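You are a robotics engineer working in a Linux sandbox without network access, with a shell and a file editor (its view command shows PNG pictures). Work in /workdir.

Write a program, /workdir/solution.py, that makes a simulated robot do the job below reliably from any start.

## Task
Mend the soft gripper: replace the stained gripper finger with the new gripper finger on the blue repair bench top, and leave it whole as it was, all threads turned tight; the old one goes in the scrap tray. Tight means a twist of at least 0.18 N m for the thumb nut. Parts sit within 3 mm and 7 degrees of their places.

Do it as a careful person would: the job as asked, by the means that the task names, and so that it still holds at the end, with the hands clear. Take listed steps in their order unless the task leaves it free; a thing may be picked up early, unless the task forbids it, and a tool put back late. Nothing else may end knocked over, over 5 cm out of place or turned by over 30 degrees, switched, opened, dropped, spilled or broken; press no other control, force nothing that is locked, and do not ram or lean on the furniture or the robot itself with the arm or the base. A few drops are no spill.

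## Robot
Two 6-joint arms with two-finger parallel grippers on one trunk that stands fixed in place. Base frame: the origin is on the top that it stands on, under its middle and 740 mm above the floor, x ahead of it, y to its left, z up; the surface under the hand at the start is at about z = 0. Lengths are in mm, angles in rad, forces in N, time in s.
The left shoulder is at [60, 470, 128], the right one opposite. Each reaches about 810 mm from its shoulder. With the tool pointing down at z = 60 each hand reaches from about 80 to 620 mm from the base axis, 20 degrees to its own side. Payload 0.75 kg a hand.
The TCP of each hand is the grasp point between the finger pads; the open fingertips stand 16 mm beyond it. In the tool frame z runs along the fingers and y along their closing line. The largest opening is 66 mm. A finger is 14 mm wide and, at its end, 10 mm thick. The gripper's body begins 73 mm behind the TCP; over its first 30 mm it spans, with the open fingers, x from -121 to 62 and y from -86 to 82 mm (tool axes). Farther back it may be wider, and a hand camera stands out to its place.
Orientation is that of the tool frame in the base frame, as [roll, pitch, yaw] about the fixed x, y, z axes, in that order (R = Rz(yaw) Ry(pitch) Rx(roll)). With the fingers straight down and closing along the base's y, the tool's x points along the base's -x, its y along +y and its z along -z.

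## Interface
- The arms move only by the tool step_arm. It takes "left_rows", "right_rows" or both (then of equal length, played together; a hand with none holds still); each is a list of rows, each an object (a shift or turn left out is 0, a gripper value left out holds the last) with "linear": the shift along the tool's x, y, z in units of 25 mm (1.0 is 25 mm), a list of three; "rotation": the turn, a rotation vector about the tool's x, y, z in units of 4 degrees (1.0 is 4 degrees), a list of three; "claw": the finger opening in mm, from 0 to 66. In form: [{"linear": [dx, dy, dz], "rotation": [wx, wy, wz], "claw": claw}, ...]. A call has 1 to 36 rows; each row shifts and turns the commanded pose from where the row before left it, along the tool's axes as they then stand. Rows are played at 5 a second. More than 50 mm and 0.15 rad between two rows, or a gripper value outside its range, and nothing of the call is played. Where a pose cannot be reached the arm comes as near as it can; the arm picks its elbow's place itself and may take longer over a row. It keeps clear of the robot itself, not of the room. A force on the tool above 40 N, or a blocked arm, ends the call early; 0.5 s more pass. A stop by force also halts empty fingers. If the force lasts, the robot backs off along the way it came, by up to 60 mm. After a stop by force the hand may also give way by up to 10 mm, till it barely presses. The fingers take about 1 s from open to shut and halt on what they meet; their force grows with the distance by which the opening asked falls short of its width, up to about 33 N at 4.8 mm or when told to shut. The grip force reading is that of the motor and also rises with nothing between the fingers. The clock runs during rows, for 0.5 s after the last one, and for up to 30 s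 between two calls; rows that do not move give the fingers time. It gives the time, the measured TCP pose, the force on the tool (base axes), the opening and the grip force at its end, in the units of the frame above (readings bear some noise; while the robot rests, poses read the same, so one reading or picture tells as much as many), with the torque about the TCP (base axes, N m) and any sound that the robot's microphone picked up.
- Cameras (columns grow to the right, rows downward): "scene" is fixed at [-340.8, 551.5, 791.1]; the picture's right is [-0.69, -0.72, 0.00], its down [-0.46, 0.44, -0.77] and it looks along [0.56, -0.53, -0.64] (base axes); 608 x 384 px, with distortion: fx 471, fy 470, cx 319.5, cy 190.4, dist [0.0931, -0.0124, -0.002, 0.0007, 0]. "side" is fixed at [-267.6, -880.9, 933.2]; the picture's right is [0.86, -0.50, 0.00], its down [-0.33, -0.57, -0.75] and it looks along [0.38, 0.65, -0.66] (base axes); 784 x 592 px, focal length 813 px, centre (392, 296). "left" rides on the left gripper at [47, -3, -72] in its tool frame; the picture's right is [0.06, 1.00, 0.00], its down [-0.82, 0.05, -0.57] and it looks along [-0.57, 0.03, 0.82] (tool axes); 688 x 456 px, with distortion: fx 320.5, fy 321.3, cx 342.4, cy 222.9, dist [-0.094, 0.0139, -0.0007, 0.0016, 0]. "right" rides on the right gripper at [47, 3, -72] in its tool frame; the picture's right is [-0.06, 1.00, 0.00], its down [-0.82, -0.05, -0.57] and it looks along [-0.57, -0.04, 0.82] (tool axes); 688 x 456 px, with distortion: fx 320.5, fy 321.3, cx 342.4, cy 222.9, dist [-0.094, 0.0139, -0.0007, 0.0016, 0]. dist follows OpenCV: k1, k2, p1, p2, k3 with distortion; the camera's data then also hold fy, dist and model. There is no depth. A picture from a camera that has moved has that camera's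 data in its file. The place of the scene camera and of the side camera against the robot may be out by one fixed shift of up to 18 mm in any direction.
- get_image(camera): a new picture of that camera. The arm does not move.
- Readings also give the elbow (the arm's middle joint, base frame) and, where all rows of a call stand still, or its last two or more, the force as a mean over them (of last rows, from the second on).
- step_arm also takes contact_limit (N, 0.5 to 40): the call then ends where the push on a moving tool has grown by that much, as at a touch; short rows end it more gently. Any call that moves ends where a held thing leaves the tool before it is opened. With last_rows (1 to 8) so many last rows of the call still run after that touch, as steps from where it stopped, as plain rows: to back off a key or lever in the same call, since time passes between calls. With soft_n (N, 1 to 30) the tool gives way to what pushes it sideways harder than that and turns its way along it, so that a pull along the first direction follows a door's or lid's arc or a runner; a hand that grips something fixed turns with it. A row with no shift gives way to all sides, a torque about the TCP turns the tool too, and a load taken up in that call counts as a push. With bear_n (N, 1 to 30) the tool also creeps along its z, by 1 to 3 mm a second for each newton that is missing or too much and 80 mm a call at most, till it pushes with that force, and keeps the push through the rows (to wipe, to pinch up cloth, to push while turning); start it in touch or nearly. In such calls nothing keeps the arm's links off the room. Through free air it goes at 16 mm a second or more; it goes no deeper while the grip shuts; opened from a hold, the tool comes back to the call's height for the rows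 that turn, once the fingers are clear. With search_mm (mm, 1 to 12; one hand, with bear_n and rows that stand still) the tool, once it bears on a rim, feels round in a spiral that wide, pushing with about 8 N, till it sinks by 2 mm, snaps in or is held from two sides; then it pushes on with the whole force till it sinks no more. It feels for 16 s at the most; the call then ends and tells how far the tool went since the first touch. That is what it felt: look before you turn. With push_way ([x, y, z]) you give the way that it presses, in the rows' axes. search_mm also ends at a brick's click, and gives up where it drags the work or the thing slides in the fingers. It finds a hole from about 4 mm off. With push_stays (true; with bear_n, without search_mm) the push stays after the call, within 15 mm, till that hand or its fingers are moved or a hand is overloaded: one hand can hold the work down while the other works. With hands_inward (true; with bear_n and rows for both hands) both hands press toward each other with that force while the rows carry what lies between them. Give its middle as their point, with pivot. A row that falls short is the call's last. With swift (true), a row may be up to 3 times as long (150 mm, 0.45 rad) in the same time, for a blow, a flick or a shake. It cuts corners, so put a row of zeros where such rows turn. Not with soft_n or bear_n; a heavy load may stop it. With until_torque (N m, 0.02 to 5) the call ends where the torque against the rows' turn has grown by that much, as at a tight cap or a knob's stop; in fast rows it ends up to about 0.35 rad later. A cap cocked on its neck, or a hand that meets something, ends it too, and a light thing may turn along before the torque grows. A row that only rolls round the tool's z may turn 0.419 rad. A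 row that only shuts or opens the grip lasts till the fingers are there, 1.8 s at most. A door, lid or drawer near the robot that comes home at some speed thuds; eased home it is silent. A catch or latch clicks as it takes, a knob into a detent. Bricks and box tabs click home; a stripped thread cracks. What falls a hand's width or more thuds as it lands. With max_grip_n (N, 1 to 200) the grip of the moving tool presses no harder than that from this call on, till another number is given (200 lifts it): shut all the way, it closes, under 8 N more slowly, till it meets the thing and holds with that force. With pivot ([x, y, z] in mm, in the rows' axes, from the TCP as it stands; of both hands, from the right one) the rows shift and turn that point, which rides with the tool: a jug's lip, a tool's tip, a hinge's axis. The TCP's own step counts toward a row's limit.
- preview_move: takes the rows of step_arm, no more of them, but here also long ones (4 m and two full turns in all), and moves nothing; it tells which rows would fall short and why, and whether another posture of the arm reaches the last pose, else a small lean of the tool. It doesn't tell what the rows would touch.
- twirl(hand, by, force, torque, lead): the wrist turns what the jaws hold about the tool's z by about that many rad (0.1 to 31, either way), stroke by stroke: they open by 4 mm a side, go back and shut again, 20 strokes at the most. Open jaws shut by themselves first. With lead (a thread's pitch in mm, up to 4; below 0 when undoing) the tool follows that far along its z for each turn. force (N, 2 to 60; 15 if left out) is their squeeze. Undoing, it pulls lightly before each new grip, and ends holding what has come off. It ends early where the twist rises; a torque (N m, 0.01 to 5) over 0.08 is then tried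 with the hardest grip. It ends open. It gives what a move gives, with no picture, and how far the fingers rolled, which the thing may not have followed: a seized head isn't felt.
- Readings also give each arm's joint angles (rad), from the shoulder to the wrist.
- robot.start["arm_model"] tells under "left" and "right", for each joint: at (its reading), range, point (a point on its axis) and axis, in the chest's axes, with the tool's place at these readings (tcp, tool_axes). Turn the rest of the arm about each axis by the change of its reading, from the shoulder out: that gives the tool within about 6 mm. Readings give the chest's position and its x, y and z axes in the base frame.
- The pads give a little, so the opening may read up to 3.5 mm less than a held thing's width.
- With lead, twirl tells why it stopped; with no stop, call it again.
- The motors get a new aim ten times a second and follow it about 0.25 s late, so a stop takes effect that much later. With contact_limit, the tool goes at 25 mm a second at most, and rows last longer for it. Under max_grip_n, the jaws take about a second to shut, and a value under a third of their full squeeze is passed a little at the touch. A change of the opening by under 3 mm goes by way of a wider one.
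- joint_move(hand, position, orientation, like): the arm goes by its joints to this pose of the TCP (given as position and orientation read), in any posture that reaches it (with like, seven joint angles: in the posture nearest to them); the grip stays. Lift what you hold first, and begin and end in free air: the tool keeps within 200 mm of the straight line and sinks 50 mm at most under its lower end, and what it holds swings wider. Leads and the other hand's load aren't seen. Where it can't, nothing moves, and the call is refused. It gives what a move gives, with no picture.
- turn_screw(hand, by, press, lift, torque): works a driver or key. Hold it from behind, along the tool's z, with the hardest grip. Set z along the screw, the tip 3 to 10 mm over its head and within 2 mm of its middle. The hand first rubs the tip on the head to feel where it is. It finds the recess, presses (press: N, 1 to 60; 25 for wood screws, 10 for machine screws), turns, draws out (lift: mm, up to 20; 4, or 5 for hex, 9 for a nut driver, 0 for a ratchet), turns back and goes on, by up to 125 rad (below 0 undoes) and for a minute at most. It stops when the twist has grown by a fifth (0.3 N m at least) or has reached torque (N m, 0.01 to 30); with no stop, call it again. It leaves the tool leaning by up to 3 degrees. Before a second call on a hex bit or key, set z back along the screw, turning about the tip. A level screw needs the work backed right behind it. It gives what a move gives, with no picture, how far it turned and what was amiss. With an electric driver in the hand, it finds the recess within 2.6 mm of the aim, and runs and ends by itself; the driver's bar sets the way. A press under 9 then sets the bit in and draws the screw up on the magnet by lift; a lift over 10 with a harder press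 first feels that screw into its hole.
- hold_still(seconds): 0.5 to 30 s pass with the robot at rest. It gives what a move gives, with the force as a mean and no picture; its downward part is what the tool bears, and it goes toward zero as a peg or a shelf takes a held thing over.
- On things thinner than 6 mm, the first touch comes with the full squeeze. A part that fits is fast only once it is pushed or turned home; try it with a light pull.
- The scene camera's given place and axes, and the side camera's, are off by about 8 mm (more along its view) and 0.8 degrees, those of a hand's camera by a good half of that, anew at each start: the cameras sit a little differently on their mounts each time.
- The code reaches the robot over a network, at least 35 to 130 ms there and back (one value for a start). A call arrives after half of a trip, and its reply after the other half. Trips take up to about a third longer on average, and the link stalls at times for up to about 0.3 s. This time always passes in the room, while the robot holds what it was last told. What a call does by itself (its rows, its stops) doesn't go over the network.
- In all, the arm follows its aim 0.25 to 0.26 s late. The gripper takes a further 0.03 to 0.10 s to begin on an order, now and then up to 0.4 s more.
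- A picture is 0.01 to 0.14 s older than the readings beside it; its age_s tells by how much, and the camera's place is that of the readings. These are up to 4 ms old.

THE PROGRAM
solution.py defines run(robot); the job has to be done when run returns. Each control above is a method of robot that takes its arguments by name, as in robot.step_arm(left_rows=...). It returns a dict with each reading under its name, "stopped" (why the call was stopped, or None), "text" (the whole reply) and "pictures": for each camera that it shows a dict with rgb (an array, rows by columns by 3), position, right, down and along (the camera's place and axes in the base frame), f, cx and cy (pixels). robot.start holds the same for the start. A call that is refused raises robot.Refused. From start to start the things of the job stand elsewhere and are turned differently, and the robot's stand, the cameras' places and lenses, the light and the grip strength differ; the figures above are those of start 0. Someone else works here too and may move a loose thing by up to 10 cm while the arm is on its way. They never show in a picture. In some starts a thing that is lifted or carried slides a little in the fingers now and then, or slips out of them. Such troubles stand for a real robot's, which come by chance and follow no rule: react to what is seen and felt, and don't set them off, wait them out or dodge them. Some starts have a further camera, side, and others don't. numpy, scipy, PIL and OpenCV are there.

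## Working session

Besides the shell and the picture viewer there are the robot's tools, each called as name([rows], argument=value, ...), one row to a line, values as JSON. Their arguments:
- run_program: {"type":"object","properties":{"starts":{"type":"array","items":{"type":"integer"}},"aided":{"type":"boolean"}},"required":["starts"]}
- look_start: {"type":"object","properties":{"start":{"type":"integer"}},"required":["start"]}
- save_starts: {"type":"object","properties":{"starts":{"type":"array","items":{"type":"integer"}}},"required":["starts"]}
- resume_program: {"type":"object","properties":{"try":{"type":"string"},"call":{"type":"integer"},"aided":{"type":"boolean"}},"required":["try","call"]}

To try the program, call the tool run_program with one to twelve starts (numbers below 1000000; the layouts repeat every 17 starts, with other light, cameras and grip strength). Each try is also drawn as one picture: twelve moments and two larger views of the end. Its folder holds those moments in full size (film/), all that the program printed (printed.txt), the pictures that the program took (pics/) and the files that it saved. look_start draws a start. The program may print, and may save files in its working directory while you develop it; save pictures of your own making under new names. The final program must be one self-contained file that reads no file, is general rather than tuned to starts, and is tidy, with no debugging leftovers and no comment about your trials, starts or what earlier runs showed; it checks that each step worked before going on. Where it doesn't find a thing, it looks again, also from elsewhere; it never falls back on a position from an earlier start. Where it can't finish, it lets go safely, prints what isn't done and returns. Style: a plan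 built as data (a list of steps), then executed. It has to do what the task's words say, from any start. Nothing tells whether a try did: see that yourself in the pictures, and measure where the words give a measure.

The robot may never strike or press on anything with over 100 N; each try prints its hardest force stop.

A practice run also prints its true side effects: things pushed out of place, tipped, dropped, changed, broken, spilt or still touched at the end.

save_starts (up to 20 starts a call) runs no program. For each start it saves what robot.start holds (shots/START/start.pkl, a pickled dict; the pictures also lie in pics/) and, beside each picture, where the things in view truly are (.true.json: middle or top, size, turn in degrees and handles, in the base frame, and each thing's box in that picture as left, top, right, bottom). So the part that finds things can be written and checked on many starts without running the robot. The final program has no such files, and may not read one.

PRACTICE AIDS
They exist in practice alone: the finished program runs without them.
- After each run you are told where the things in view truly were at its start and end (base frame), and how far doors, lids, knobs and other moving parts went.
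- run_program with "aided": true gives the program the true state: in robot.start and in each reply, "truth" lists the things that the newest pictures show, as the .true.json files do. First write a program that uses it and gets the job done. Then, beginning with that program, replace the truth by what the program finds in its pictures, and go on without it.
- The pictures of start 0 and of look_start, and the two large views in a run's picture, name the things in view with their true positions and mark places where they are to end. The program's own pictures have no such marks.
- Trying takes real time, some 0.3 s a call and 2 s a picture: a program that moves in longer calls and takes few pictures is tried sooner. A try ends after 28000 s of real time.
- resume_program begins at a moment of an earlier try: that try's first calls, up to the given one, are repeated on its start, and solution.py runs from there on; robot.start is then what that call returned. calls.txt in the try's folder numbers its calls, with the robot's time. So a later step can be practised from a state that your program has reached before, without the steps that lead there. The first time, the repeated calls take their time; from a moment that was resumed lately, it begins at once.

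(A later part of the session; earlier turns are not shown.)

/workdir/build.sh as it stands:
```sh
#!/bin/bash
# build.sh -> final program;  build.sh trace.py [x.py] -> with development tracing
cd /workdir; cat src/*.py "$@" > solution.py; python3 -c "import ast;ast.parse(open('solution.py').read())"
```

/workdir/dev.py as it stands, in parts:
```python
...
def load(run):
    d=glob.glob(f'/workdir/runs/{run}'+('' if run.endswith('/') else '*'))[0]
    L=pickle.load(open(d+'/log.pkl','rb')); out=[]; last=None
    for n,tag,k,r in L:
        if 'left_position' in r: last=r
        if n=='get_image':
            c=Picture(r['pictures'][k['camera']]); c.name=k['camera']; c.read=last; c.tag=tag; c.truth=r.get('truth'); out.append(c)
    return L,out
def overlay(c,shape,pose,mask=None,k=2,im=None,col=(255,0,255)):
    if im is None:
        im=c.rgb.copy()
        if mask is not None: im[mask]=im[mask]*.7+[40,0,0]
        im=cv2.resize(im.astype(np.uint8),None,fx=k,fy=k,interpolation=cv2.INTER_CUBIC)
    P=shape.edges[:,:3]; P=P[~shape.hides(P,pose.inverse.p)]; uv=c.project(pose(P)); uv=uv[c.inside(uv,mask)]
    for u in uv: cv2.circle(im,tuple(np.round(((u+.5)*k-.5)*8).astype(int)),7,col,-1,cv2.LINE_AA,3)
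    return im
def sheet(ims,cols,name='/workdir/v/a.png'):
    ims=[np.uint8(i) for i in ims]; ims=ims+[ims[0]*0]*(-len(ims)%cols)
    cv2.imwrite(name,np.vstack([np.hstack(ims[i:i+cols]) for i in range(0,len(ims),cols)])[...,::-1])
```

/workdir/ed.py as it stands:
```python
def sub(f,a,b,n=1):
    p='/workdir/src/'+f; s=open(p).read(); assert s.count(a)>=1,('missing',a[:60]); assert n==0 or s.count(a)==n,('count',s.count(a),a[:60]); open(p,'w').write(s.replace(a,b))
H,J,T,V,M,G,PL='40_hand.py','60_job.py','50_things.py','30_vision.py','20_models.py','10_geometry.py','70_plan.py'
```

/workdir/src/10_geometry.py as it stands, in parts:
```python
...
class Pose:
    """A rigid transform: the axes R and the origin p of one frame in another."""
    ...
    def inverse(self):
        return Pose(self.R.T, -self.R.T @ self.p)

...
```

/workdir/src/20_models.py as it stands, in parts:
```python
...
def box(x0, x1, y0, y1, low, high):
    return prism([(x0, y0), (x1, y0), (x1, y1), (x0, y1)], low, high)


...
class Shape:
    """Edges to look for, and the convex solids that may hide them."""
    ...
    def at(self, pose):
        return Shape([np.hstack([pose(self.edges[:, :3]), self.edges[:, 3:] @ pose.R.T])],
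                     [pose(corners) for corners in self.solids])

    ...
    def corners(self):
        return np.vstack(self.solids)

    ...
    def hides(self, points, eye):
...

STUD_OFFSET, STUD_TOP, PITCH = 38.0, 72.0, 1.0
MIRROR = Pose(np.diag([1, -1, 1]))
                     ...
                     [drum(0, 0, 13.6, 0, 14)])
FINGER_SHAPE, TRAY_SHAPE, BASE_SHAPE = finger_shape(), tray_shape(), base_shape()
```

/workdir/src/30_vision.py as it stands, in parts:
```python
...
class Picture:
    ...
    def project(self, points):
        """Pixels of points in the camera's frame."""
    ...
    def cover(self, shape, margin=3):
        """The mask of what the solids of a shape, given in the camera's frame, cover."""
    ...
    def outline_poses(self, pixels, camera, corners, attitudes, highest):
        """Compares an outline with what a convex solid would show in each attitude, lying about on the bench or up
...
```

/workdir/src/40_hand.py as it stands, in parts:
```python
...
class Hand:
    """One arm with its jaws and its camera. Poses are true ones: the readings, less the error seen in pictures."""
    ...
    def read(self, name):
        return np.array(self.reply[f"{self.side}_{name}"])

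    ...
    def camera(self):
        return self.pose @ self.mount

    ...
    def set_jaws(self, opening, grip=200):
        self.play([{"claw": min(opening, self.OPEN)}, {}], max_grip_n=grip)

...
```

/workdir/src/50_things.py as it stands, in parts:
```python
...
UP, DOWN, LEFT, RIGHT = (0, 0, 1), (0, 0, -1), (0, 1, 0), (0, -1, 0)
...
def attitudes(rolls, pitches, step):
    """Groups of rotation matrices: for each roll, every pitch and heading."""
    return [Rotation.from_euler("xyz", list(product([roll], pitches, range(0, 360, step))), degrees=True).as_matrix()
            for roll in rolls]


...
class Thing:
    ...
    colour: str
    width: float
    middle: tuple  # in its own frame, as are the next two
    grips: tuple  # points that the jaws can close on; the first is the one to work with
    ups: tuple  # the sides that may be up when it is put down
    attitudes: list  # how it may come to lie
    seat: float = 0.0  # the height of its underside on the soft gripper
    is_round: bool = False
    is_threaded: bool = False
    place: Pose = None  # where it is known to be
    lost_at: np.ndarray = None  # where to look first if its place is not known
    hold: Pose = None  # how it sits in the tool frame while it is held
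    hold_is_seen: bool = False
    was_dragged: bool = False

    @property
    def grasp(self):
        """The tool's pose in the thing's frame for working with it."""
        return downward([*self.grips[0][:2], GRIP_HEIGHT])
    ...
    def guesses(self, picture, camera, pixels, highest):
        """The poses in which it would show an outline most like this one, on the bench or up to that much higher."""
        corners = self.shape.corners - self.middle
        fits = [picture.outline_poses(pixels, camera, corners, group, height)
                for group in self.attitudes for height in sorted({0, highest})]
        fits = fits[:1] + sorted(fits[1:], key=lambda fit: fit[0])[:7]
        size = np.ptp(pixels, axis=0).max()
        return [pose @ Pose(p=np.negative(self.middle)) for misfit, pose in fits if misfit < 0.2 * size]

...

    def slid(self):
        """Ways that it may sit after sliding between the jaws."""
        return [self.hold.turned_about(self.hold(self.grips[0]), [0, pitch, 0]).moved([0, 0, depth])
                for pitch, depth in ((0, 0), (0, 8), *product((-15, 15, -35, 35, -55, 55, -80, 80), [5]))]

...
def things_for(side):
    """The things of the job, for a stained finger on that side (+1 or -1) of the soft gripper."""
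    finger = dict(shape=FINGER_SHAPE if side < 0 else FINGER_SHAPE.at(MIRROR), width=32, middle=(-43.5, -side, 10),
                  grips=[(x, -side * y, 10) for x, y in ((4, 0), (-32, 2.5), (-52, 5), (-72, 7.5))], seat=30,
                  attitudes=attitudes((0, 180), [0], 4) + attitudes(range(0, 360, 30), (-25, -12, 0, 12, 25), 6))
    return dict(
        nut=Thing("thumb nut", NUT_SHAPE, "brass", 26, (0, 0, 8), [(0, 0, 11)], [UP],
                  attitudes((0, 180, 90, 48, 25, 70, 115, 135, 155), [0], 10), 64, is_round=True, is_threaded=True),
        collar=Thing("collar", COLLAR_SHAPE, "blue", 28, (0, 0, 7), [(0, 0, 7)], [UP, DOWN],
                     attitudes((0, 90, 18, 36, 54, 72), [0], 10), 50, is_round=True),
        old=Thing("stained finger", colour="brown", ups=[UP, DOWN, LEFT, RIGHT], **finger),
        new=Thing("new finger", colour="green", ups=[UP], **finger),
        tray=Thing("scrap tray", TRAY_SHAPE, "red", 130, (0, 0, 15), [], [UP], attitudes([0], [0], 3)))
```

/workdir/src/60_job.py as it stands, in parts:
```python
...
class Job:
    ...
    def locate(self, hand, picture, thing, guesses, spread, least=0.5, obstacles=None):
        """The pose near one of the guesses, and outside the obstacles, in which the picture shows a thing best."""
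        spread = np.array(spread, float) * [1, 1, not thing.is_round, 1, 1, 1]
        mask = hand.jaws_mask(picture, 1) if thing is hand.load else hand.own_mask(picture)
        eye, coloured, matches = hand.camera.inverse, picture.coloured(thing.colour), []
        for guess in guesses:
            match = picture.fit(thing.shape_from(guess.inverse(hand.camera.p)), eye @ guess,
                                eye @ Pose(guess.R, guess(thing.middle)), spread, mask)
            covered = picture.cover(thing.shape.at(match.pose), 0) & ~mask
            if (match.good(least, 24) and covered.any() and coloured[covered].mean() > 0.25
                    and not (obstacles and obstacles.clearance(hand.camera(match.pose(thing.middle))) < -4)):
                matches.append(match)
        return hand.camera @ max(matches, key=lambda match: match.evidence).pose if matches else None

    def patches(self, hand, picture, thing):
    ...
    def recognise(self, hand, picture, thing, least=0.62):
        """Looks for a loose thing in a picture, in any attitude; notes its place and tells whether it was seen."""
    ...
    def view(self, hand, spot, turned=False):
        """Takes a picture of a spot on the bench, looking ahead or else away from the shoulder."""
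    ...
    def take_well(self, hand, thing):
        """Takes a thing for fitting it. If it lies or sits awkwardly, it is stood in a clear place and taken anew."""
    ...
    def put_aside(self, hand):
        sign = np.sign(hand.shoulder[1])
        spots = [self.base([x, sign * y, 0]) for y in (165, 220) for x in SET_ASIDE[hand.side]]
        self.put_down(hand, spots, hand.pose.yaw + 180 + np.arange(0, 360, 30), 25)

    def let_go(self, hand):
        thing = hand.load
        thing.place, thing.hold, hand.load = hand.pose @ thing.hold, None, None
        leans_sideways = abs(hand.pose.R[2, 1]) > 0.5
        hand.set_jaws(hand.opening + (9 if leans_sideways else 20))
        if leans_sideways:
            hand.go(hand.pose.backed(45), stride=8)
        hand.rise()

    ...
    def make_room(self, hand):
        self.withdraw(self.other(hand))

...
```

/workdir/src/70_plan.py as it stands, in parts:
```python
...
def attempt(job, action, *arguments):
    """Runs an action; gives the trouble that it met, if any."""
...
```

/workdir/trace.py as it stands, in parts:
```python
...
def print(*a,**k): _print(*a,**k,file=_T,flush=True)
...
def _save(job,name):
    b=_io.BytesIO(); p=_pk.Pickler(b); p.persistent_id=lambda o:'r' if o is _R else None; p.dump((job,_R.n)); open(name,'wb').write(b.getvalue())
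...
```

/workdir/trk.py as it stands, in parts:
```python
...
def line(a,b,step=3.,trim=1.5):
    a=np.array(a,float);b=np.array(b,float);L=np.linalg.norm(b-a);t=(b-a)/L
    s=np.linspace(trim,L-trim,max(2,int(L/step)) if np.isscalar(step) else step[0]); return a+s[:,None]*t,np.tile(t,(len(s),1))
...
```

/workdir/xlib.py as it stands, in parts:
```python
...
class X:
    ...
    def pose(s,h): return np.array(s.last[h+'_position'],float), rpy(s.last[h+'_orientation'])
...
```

```bash
cd /workdir && awk '/LAID 1/{on=1} /LAID 5/{on=0} on' runs/025_start113/trace.txt | sed -E 's/ +/ /g; s/\[ /[/g; s/ \]/]/g' | grep -v "shift\|TEXT" | cut -c1-220 | head -90
```

```text
 LAID 1 [([112.0, 115.0, 17.0], -75.0, 90)]
 183 338s locate new finger 0.89/196 0.49/177 0.38/181 0.75/194 0.79/174 0.78/182 0.87/197 0.41/196 0.77/201 [111.8 110. 17.2] -74.2 tilt 89.0 true [([112.0, 115.0, 17.0], 15.0, 90)]
 184 338s grasp [124.7 64.3 33.] yaw -74 lean 0 open 41 room 7.0
 185 344s jaws 40.54566236342829 [68.1 110.1 220.1] F[-1.2 1.8 -1.5] Tz-0.03 w40.1/0
 188 350s locate new finger 0.96/135 0.38/121 0.37/171 0.61/177 0.30/159 0.69/167 0.58/179 0.30/188 0.33/206 [108.8 108.8 17.] -75.0 tilt 87.4 true [([112.0, 115.0, 17.0], 15.0, 90)]
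 189 350s grasp [121. 62.9 31.7] yaw -75 lean 0 open 41 room 6.2
 192 357s lower l [121. 62.9 31.7] gap [1.9 0. 1.5] [-0.2 0. 0.5] F[-0.1 -0.7 1.2] Tz0.00 w40.1/0
 193 358s jaws 0 [119.1 62. 30.1] F[0.5 -0.2 6.2] Tz0.03 w19.1/33
 195 361s locate new finger 0.87/45 [106.6 106.5 84.2] -74.8 tilt 87.5 hold [0.6 10.6 12.7] [0.6 57.3] true [([110.0, 112.0, 84.0], -2.0, 89)]
 200 371s locate new finger 0.89/44 [139.7 158.3 48.6] -133.6 tilt 35.7 hold [1.1 10.4 12.7] [0.5 57.3] true [([147.0, 164.0, 55.0], 229.0, 35)]
 201 375s lower l [96.5 131.2 24.] gap [-0.7 -2. 1.1] [-0.4 0. 0.2] F[0.1 0.4 1.2] Tz0.09 w19.1/32
 202 375s settle [97.6 133.3 22.6] F[-0.9 -0.2 -1.2] Tz0.05 w19.1/33
 203 377s jaws 28.1 [98. 133. 22.7] F[-0.5 -1.8 -2.] Tz0.08 w28.3/0
 208 391s locate new finger 0.54/190 0.95/188 0.53/214 0.65/210 0.45/202 0.52/209 0.53/178 0.55/185 0.40/205 [140.5 170.5 8.3] -133.7 tilt 0.9 true [([140.0, 175.0, 10.0], 225.0, 0)]
 RIGHTED 1 [([140.0, 175.0, 10.0], 135.0, 0)]
 211 391s locate new finger 0.94/188 0.94/188 0.54/202 0.66/210 0.48/202 0.53/213 0.45/170 0.52/186 0.47/201 [140.6 170.4 8.4] -133.7 tilt 0.9 true [([140.0, 175.0, 10.0], 225.0, 0)]
 212 391s grasp [107. 136.9 18.1] yaw -134 lean 1 open 52 room 19.1
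 213 397s jaws 51.99999999980517 [77.9 157.1 216.4] F[0.1 -2.9 1.] Tz-0.04 w52.5/0
 216 405s sight True 0.81/135 [1.3 2.5 4.6] [6.5 -1.2 -3.4]
 216 405s locate new finger 0.00/103 0.97/78 0.39/138 0.33/144 0.48/147 0.85/141 0.31/137 0.47/138 0.97/78 0.00/0 [42.3 182.5 -0.3] 20.3 tilt 111.9 true [([48.0, 185.0, 10.0], 221.0, 0)]
 217 405s grasp [85.5 198.9 14.5] yaw -160 lean 0 open 51 room 52.6
 218 409s jaws 50.76962806639827 [106.8 138.9 71.1] F[0.9 -0.1 1.8] Tz-0.01 w50.3/0
 222 415s locate new finger 0.80/217 0.82/238 0.84/238 0.66/238 0.62/238 0.67/190 0.65/201 0.49/201 0.53/202 [43.3 179.5 9.3] -139.7 tilt 6.1 true [([48.0, 185.0, 10.0], 221.0, 0)]
 223 415s grasp [7. 149. 17.5] yaw -140 lean 6 open 52 room 35.8
 224 419s jaws 51.99999999942982 [84.3 200. 68.4] F[0.2 -1.1 0.9] Tz0.01 w52.3/0
 228 425s locate new finger 0.80/104 0.23/111 0.24/152 0.36/165 0.57/175 0.30/177 0.25/131 0.29/184 0.30/148 [41.3 176.3 9.5] -139.3 tilt 3.1 true [([48.0, 185.0, 10.0], 221.0, 0)]
 229 425s grasp [5. 145.8 18.2] yaw -139 lean 3 open 52 room 36.8
 232 432s lower l [5. 145.8 18.2] gap [1.4 -0.1 0.] [-0. 0.2 -0.1] F[-0.1 -0.7 3.3] Tz0.04 w52.3/0
 233 434s jaws 0 [3.9 145.9 17.4] F[-0.3 -0.2 8.7] Tz0.04 w31.0/33
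 235 435s locate new finger 0.77/84 [40.5 176.7 29.3] -139.8 tilt 2.5 hold [-0.4 -0.1 -2.9] [-0.3 -0.4] true [([48.0, 186.0, 29.0], 221.0, 3)]
 241 445s locate new finger 0.77/86 [141.8 158.8 78.7] -110.6 tilt 71.0 hold [0.7 -0.2 -3.2] [0.9 -0.3] true [([150.0, 164.0, 86.0], 255.0, 74)]
 242 448s lower l [114.9 115.5 53.8] gap [0.3 -0.7 -0.7] [0.2 0.3 0.3] F[-0.1 1.9 0.5] Tz0.10 w31.0/33
 243 449s settle [114.5 116.1 54.5] F[-0.2 -0.9 -2.1] Tz0.03 w31.0/32
 244 450s jaws 40.0 [114.5 116.1 54.5] F[-0.8 -0.1 -2.7] Tz0.04 w40.4/2
 248 458s settle [69.2 133.7 142.8] F[0.2 0.1 -2.7] Tz-0.08 w40.2/0
 249 458s sight False 0.38/341 0.37/361 0.38/341 [1.3 2.5 4.6] [6.5 -1.2 -3.4]
 249 458s locate new finger 0.34/116 NONE 1 true [([95.0, 186.0, 120.0], -65.0, 65)]
 251 462s settle [69.4 133.9 143.9] F[0.5 1. -1.] Tz-0.11 w40.2/1
 252 462s sight False 0.38/342 0.33/362 0.29/360 [1.3 2.5 4.6] [6.5 -1.2 -3.4]
 252 462s locate new finger 0.41/126 NONE 1 true [([96.0, 186.0, 120.0], -66.0, 66)]
 254 466s settle [69.9 133.6 144.1] F[0.2 -0.1 -0.7] Tz-0.05 w40.2/1
 255 466s sight False 0.16/372 0.28/360 0.33/365 [1.3 2.5 4.6] [6.5 -1.2 -3.4]
 255 466s locate new finger 0.34/116 NONE 1 true [([98.0, 186.0, 120.0], -67.0, 66)]
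 257 472s sight True 0.82/387 [1. 3.3 2.9] [4. -4. -2.5]
 257 472s locate new finger 0.11/199 0.49/201 0.56/187 0.41/200 0.48/200 0.66/200 0.40/215 0.85/219 0.43/202 [94.1 176.7 42.9] 176.1 tilt 69.2 true [([85.0, 174.0, 9.0], 269.0, 90)]
 259 476s locate new finger 0.75/188 0.50/194 0.54/196 0.67/186 0.44/192 0.46/192 0.41/198 0.59/209 0.55/200 [91.6 176.2 43.7] 175.8 tilt 64.0 true [([85.0, 174.0, 9.0], 269.0, 90)]
 LAID 2 [([85.0, 174.0, 9.0], 179.0, 90)]
 263 483s sight True 0.86/156 [1.8 2.7 3.] [5.1 -2.1 -5.6]
 263 483s locate new finger 0.35/216 0.41/181 0.37/216 0.39/216 0.33/216 0.54/215 0.27/216 0.27/215 0.48/216 NONE 9 true [([85.0, 174.0, 9.0], 269.0, 90)]
 265 486s locate new finger 0.68/218 0.25/183 0.40/217 0.29/217 0.42/201 0.26/216 0.62/201 0.29/216 0.65/204 [93.3 166.1 44.8] 178.7 tilt 86.4 true [([85.0, 174.0, 9.0], 269.0, 90)]
 267 490s locate new finger 0.70/220 0.27/181 0.70/218 0.37/216 0.28/216 0.35/216 0.62/217 0.47/216 0.25/215 [89.6 168.8 42.9] 178.9 tilt 88.4 true [([85.0, 174.0, 9.0], 269.0, 90)]
 268 490s grasp [44.4 169.7 72.6] yaw 179 lean 0 open 41 room 76.5
 269 494s jaws 40.9507315371404 [34.3 166.3 220.9] F[-0.7 -3.2 0.8] Tz0.02 w41.2/0
 272 503s locate new finger 0.81/146 0.20/154 0.19/216 0.17/216 0.21/202 0.43/217 0.13/216 0.19/216 0.16/215 [82.3 167.2 9.3] 177.5 tilt 91.1 true [([85.0, 174.0, 9.0], 269.0, 90)]
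 273 503s grasp [35.9 169.2 34.8] yaw 177 lean 0 open 41 room 57.8
 274 507s jaws 40.61901162108964 [44.9 172.7 129.9] F[0.2 -3.1 0.5] Tz0.00 w41.2/0
 276 508s sight False 0.89/13 1.00/15 1.00/15 [1.8 2.7 3.] [5.1 -2.1 -5.6]
 276 508s locate new finger 0.94/135 0.35/178 0.23/175 0.44/183 0.25/192 0.26/180 0.41/180 0.21/195 0.20/179 [80.3 166.2 7.5] 176.9 tilt 92.7 true [([85.0, 174.0, 9.0], 269.0, 90)]
 277 508s grasp [34. 168.6 32.9] yaw 177 lean 0 open 41 room 55.9
 280 517s lower l [34. 168.6 32.9] gap [-0.8 0.2 -0.1] [-0.1 0.4 0.2] F[0.5 -0.2 2.5] Tz0.03 w41.2/0
 281 518s jaws 0 [34.5 168.5 32.8] F[-0.2 0.8 4.2] Tz0.00 w19.6/33
 283 520s locate new finger 0.85/92 [77.8 166.4 47.2] 175.4 tilt 95.9 hold [-3. 8.4 15.5] [-2.4 57.] true [([83.0, 174.0, 48.0], 268.0, 90)]
 284 520s unreachable [95.4 180. 40.8] 177 52
 289 528s locate new finger 0.87/93 [137.3 158.9 47.1] -163.4 tilt 44.0 hold [-3.3 8.4 15.6] [-2.3 57.] true [([151.0, 165.0, 57.0], 11.0, 144)]
 290 530s lower l [90.5 156. 39.2] gap [-0.9 0.3 0.3] [-0.2 -0. -0.1] F[0.1 -1. 0.6] Tz-0.02 w19.6/33
 291 531s settle [92.3 155.6 38.9] F[-0.9 -0.2 -2.2] Tz0.11 w19.6/32
 292 532s jaws 28.6 [92.9 155.2 39.7] F[0.4 0.2 1.9] Tz-0.01 w28.6/0
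 297 547s locate new finger 0.40/216 0.32/216 0.51/215 0.81/218 0.47/216 0.45/216 0.36/208 0.84/217 0.52/215 [156.7 167.2 25.8] -153.9 tilt 77.0 true [([150.0, 165.0, 9.0], -64.0, 90)]
 RIGHTED 2 [([150.0, 165.0, 9.0], -154.0, 90)]
 301 551s locate new finger 0.87/220 0.43/216 0.43/216 0.47/215 0.56/215 0.47/216 0.35/216 0.56/215 0.54/215 [156.8 169. 28.4] -154.4 tilt 76.5 true [([150.0, 165.0, 9.0], -64.0, 90)]
 302 551s grasp [115.3 149.4 55.9] yaw -154 lean 0 open 47 room 32.2
 303 555s jaws 47.128295790302644 [97.7 168.9 217.8] F[0.4 -2.6 0.3] Tz0.00 w46.3/0
 306 563s locate new finger 0.80/145 0.36/215 0.48/217 0.22/216 0.20/216 0.18/215 0.19/215 0.20/187 0.20/216 [149.2 161.1 10.5] -155.0 tilt 85.3 true [([150.0, 165.0, 9.0], -64.0, 90)]
 307 563s grasp [106.9 141.4 34.3] yaw -155 lean 0 open 43 room 26.6
 308 567s jaws 42.58929210612496 [115.4 150.2 109.4] F[-0.2 -0.3 0.4] Tz-0.01 w42.6/0
 310 568s locate new finger 0.90/134 0.36/108 0.33/171 0.30/177 0.40/160 0.17/173 0.27/182 0.28/148 0.37/160 [147. 158.3 6.8] -156.1 tilt 85.9 true [([150.0, 165.0, 9.0], -64.0, 90)]
 311 568s grasp [104.7 139.6 32.2] yaw -156 lean 0 open 42 room 28.2
 314 575s lower l [104.7 139.6 32.2] gap [1. 0. 0.2] [0.2 0.4 0.3] F[0. -0.9 1.1] Tz0.01 w42.6/0
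 315 576s jaws 0 [103.7 139.8 31.3] F[0.1 0.8 4.9] Tz0.01 w19.8/33
 317 578s locate new finger 0.85/91 [146.3 156.3 47.7] -155.6 tilt 83.4 hold [0. 11.6 12.] [1.9 56.9] true [([149.0, 164.0, 49.0], -65.0, 90)]
 323 587s locate new finger 0.75/91 [138. 158.4 47.3] -164.8 tilt 31.3 hold [-0.2 11.6 12.4] [1.9 56.9] true [([150.0, 166.0, 55.0], 9.0, 144)]
 324 589s lower l [88.2 157.6 37.] gap [0.7 -0.3 -0.3] [-0.4 0.3 0.] F[1. -0.4 1.2] Tz-0.02 w19.8/33
 325 590s settle [88.1 158.2 36.6] F[0.2 0.1 -2.] Tz0.02 w19.8/33
 326 591s jaws 28.8 [87.9 158.7 35.6] F[-0.2 -0.1 -1.7] Tz0.04 w28.6/0
 331 606s locate new finger 0.39/216 0.34/216 0.54/215 0.82/220 0.42/216 0.37/216 0.34/216 0.82/218 0.52/216 [145.5 162.6 28.6] -159.1 tilt 84.8 true [([150.0, 165.0, 9.0], -68.0, 90)]
 332 606s grasp [102.1 146.1 53.6] yaw -159 lean 0 open 43 room 35.4
 333 610s jaws 42.88633211334066 [75.2 154. 216.9] F[0.8 -1.6 0.8] Tz-0.02 w42.6/0
 336 619s locate new finger 0.80/133 0.31/108 0.26/132 0.40/167 0.41/174 0.21/177 0.27/146 0.48/151 0.22/172 [148.8 159.3 11.7] -159.0 tilt 85.1 true [([150.0, 165.0, 9.0], -68.0, 90)]
 337 619s grasp [105. 142.5 34.1] yaw -159 lean 0 open 43 room 29.2
 340 628s lower l [105. 142.5 34.1] gap [-0.3 -0.4 -0.2] [0.1 -0.2 -0.3] F[0.7 -0.4 0.2] Tz-0.04 w42.6/0
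```

```bash
cd /workdir && python3 - <<'EOF'
exec(open('ed.py').read())
sub(J,'''        leans_sideways = abs(hand.pose.R[2, 1]) > 0.5
        hand.set_jaws(hand.opening + (9 if leans_sideways else 20))
        if leans_sideways:
''','''        sideways = np.degrees(np.arcsin(abs(hand.pose.R[2, 1])))
        is_near_bench = abs(sideways - hand.ROLLS[0]) < 10
        hand.set_jaws(hand.opening + (9 if is_near_bench else 20))
        if sideways > 30:
''')
EOF
cat > x.py <<'EOF'
RESUME=('023_start113',11)
def EXPERIMENT(job):
    h=job.hands['left']; R=_R; th=job.things['new']
    def tr():
        r=R.get_image(camera='scene'); r2=R.get_image(camera='left')
        return [(t['centre'],t['yaw'],t['tilt']) for t in (r.get('truth') or [])+(r2.get('truth') or []) if t['name']=='gripper finger' and t['centre'][2]<35][:1]
    job.make_room(h)
    for i in range(6):
        try:
            job.take_well(h,th)
            ups=th.ups; th.ups=[LEFT]; Hand.ROLLS=(76,75)
            try: job.put_aside(h)
            finally: th.ups=ups; Hand.ROLLS=(52,75)
            job.view(h,th.place(th.middle)); t=tr(); print('  LAID',i,_R.n,t)
            if t and t[0][2]>70 and t[0][0][2]<12:
                c=np.array(t[0][0])
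                for dx,dy,turned in ((0,0,0),(0,0,1),(50,0,0),(-50,0,0),(0,60,0),(0,-60,0),(40,60,1),(-30,-50,1)):
                    job.recognise(h,job.view(h,c+[dx,dy,0],turned),th); th.place=None
                    _save(job,f'view{_R.n}.pkl')
                return
        except Trouble as e:
            print('  ',e); attempt(job,Job.recover,h)
EOF
./build.sh trace.py x.py
```

```text
(no output)
```

resume_program(try="023_start113", call=113, aided=true)

```text
start 113: the program ran to its end; ended at 438 s after 144 calls; force stops 0; side effects: none; picture: runs/026_start113/film.png
truly, at the start (base frame, mm): gripper finger middle [138.0, 37.0, 40.0], turned 90.0 degrees; gripper finger middle [41.0, 224.0, 10.0], turned -180.0 degrees; clamp collar middle [182.0, 38.0, 57.0], turned -90.0 degrees; clamp collar middle [182.0, -38.0, 57.0], turned -90.0 degrees; thumb nut middle [182.0, 38.0, 72.0], turned -90.0 degrees; thumb nut middle [182.0, -38.0, 72.0], turned -90.0 degrees; stained gripper finger middle [138.0, -37.0, 40.0], turned -90.0 degrees; grip scrap top [120.0, -280.0, 4.0], turned -90.0 degrees; leaflet middle [391.0, 344.0, 133.0], turned -87.0 degrees; scrap tray middle [120.0, -280.0, 15.0], turned -90.0 degrees
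truly, at the end (base frame, mm): gripper finger middle [138.0, 37.0, 40.0], turned 90.0 degrees; gripper finger middle [141.0, 193.0, 9.0], turned -172.0 degrees; clamp collar middle [182.0, 38.0, 57.0], turned -90.0 degrees; clamp collar middle [206.0, -167.0, 7.0], turned -180.0 degrees; thumb nut middle [182.0, 38.0, 72.0], turned -90.0 degrees; thumb nut middle [338.0, -168.0, 8.0], turned -138.0 degrees; stained gripper finger middle [125.0, -280.0, 14.0], turned -90.0 degrees; grip scrap top [120.0, -280.0, 4.0], turned -90.0 degrees; scrap tray middle [120.0, -280.0, 15.0], turned -90.0 degrees; leaflet middle [391.0, 344.0, 133.0], turned -87.0 degrees
  LAID 2 241 [([141.0, 193.0, 9.0], -172.0, 90)]
```

```bash
cd /workdir && ls -la runs/026_start113; tail -32 runs/026_start113/trace.txt | grep -v shift | cut -c1-220; grep LAID runs/026_start113/trace.txt; python3 - <<'EOF'
exec(open('dev.py').read())
L,P=load('026_start113/')
P=[c for c in P if c.name=='left'][-8:]
sheet([c.rgb for c in P[:6]],2)
EOF
```

```text
total 35600
drwxr-xr-x   4 agent agent     4096 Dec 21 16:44 .
drwxr-xr-x 129 agent agent     4096 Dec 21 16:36 ..
-rw-r--r--   1 agent agent     5384 Jan  1  1970 calls.txt
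drwxr-xr-x   2 agent agent     4096 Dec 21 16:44 film
-rw-r--r--   1 agent agent  1358093 Jan  1  1970 film.png
-rw-r--r--   1 agent agent 31979847 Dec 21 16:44 log.pkl
drwxr-xr-x   2 agent agent     4096 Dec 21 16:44 pics
-rw-r--r--   1 agent agent       49 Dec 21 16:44 printed.txt
-rw-r--r--   1 agent agent    81702 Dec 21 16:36 solution.py
-rw-r--r--   1 agent agent    16775 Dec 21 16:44 trace.txt
-rw-r--r--   1 agent agent   369636 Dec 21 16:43 view243.pkl
-rw-r--r--   1 agent agent   369638 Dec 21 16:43 view245.pkl
-rw-r--r--   1 agent agent   369637 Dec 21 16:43 view247.pkl
-rw-r--r--   1 agent agent   369640 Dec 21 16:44 view249.pkl
-rw-r--r--   1 agent agent   369638 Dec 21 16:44 view251.pkl
-rw-r--r--   1 agent agent   369639 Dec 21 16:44 view253.pkl
-rw-r--r--   1 agent agent   369635 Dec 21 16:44 view255.pkl
-rw-r--r--   1 agent agent   369641 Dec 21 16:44 view257.pkl
    231 391s locate new finger 0.73/84 [140.7 157.8  92.2] -152.7 tilt 76.8 hold [ 1.8 -0.1  0.9] [-0.6 -0.1]  true [([147.0, 159.0, 100.0], 202.0, 78)]
    232 394s lower l [ 89.2 145.4  63.8] gap [-0.3 -1.8  2.7] [-0.2  0.1  0.3] F[ 0.1 -0.4  1.1] Tz-0.02 w31.0/33
    233 394s settle [ 88.9 147.7  60.8] F[-1.3 -1.  -0.6] Tz0.02 w31.0/33
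    234 396s jaws 40.0 [ 88.9 147.9  61. ] F[-0.2 -1.9  1. ] Tz-0.06 w40.2/1
  LAID 2 241 [([141.0, 193.0, 9.0], -172.0, 90)]
    243 413s locate new finger 0.20/215 0.32/216 0.44/216 0.32/216 0.65/218 0.51/215 0.40/216 0.35/215 0.66/194 [131.  182.6  19.1] -173.6 tilt 84.9  true [([141.0, 193.0, 9.0], -82.0, 90)]
    245 418s sight True 0.81/390 [0.7 3.4 2.7] [ 5.6 -2.8 -3.8]
    245 418s locate new finger 0.51/196 0.43/209 0.52/200 0.41/197 0.61/206 0.51/210 0.35/205 0.34/215 NONE 8  true [([141.0, 193.0, 9.0], -82.0, 90)]
    247 423s locate new finger 0.55/129 0.54/159 0.51/151 0.37/209 0.36/158 0.41/202 0.59/159 0.35/139 NONE 8  true [([141.0, 193.0, 9.0], -82.0, 90)]
    249 426s sight True 0.79/136 [1.8 2.8 3. ] [ 6.  -1.8 -5.9]
    249 426s locate new finger 0.33/216 0.59/215 0.51/216 0.88/220 0.85/204 0.31/183 0.54/216 0.34/215 [132.1 187.6  29. ] -172.7 tilt 85.3  true [([141.0, 193.0, 9.0], -82.0, 90)]
    251 428s locate new finger 0.34/212 0.45/203 0.46/209 0.41/201 0.33/212 0.44/208 0.54/188 0.88/199 [144.9 190.5   0.3] -171.9 tilt 89.9  true [([141.0, 193.0, 9.0], -82.0, 90)]
    253 431s locate new finger 0.45/199 0.73/197 0.70/197 0.56/199 0.79/182 0.87/173 0.39/201 0.41/192 [147.1 191.2  16.2] -169.4 tilt 77.2  true [([141.0, 193.0, 9.0], -82.0, 90)]
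    255 436s sight True 0.86/222 [-0.6  3.7  2.4] [ 5.4 -1.  -4.2]
    255 436s locate new finger 0.52/192 0.47/189 0.63/220 0.51/219 0.56/207 0.55/195 0.50/190 0.52/205 [135.5 196.8  28.5] -155.0 tilt 34.8  true [([141.0, 193.0, 9.0], -82.0, 90)]
    257 438s sight True 0.79/403 [1.3 2.9 3. ] [ 2.5 -4.4 -4.2]
    257 438s locate new finger 0.38/201 0.44/200 0.42/200 0.63/202 0.45/202 0.50/201 0.52/201 0.46/202 [133.8 190.   19.3] -161.8 tilt 26.1  true [([141.0, 193.0, 9.0], -82.0, 90)]
  LAID 1 168 []
  LAID 2 241 [([141.0, 193.0, 9.0], -172.0, 90)]
```

View /workdir/v/a.png

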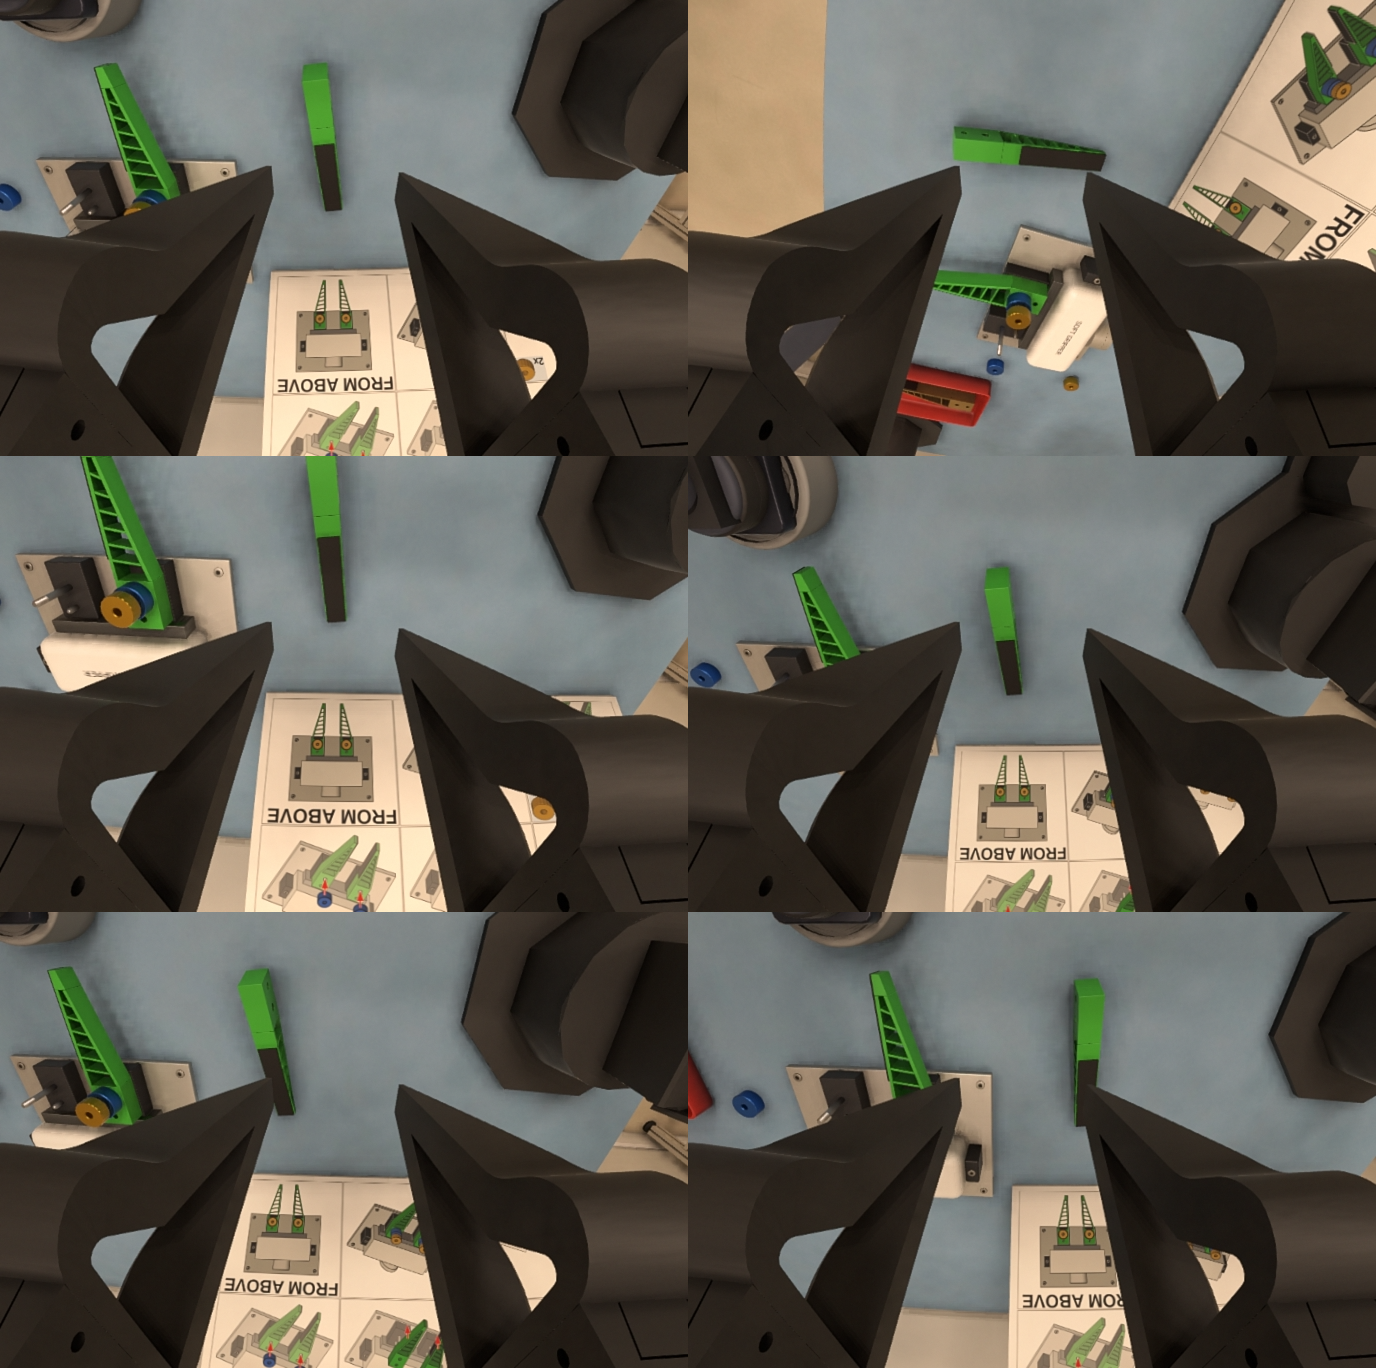

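```bash
cd /workdir && python3 - <<'EOF'
exec(open('ed.py').read())
sub(M,'''FINGER_SHAPE, TRAY_SHAPE''','''PAD_SHAPE = Shape(solids=[box(-115, PAD_END, 16, 17, 1, 19)])  # the black pad on a finger's gripping face
FINGER_SHAPE, TRAY_SHAPE''')
sub(M,"STUD_OFFSET, STUD_TOP, PITCH = 38.0, 72.0, 1.0","STUD_OFFSET, STUD_TOP, PITCH, PAD_END = 38.0, 72.0, 1.0, -32.0")
sub(T,'''    is_threaded: bool = False
''','''    is_threaded: bool = False
    pad: Shape = None
''')
sub(T,'''        fits = fits[:1] + sorted(''','''        if self.pad:  # with the pad up, only the root shows the colour
            root = np.maximum(self.shape.corners, [PAD_END, -np.inf, -np.inf]) - self.middle
            pad_up = attitudes([90 * np.sign(self.pad.corners[0, 1])], [-14], 4)[0]
            fits += [picture.outline_poses(pixels, camera, root, group, 0) for group in np.array_split(pad_up, 4)]
        fits = fits[:1] + sorted(''')
sub(T,'''    def slid(self):''','''    def pad_from(self, eye):
        """Its black pad if that faces an eye, given in its own frame."""
        faces_eye = self.pad and not self.shape.hides(self.pad.corners.mean(0)[None], eye)[0]
        return self.pad if faces_eye else Shape()

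    def slid(self):''')
sub(T,'''    finger = dict(shape=FINGER_SHAPE if side < 0 else FINGER_SHAPE.at(MIRROR), width=32, middle=(-43.5, -side, 10),
''','''    facing = Pose() if side < 0 else MIRROR
    finger = dict(shape=FINGER_SHAPE.at(facing), pad=PAD_SHAPE.at(facing), width=32, middle=(-43.5, -side, 10),
''')
sub(J,'''                matches.append(match)
        return hand.camera @ max(matches, key=lambda match: match.evidence).pose if matches else None
''','''                black = picture.cover(thing.pad_from(match.pose.inverse.p).at(match.pose), 0)
                matches.append((match.evidence * (coloured ^ black)[covered].mean(), match.pose))
        return hand.camera @ max(matches, key=lambda match: match[0])[1] if matches else None
''')
EOF
cat > t35.py <<'EOF'
exec(open('t34.py').read().split("if __name__")[0])
L,P=load('026_start113/'); ims=[]
_f=Picture.fit
def fit(s,*a,**k):
    r=_f(s,*a,**k); F.append(r); return r
Picture.fit=fit
for c in [c for c in P if c.name=='left'][-8:]:
    u=pickle.Unpickler(open(f'/workdir/runs/026_start113/view{c.tag}.pkl','rb')); u.persistent_load=lambda i:None; job=u.load()[0]
    h=job.hands['left']; th=job.things['new']=things_for(-1)['new']; F=[]
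    ok=job.recognise(h,c,th)
    print(c.tag,ok,[f'{m.share:.2f}/{(h.camera@m.pose).R[2,1]:.1f}' for m in F], ok and (th.place(th.middle),th.place.R[2],round(th.place.yaw)))
    if ok:
        im=overlay(c,th.shape,h.camera.inverse@th.place,k=4)
        im=overlay(c,Shape([line((PAD_END,17,0),(PAD_END,17,20),2)]),h.camera.inverse@th.place,k=4,im=im,col=(0,255,255))
        x,y=(c.project(h.camera.inverse(th.place(th.middle)))*4).astype(int); im=np.pad(im,((400,400),(400,400),(0,0))); ims.append(cv2.resize(im[y:y+800,x:x+800],(400,400),interpolation=cv2.INTER_AREA))
sheet(ims,4)
EOF
python3 t35.py
```

```text
243 True ['0.35/0.0', '0.77/1.0', '0.58/1.0', '0.46/-0.9', '0.78/1.0', '0.26/-0.4', '0.65/-0.9', '0.52/0.8'] (array([144.36, 183.94,   9.48]), array([ 0.22,  0.97, -0.06]), -173)
245 False ['0.51/0.0', '0.44/-0.0', '0.52/-0.0', '0.41/-0.1', '0.56/0.4', '0.51/-0.5', '0.33/-0.9', '0.34/0.5'] False
247 True ['0.55/0.0', '0.64/1.0', '0.91/1.0', '0.66/1.0', '0.88/1.0', '0.54/-0.9', '0.52/-0.8', '0.37/-0.4'] (array([ 59.49, 175.79,  13.13]), array([0.17, 0.98, 0.01]), 8)Traceback (most recent call last):
  File "/workdir/t35.py", line 15, in <module>
    x,y=(c.project(h.camera.inverse(th.place(th.middle)))*4).astype(int); im=np.pad(im,((400,400),(400,400),(0,0))); ims.append(cv2.resize(im[y:y+800,x:x+800],(400,400),interpolation=cv2.INTER_AREA))
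                                                                                                                                ~~~~~~~~~~^^^^^^^^^^^^^^^^^^^^^^^^^^^^^^^^^^^^^^^^^^^^^^^^^^^^^^^^^^^^
cv2.error: OpenCV(4.12.0) /io/opencv/modules/imgproc/src/resize.cpp:4208: error: (-215:Assertion failed) !ssize.empty() in function 'resize'
```

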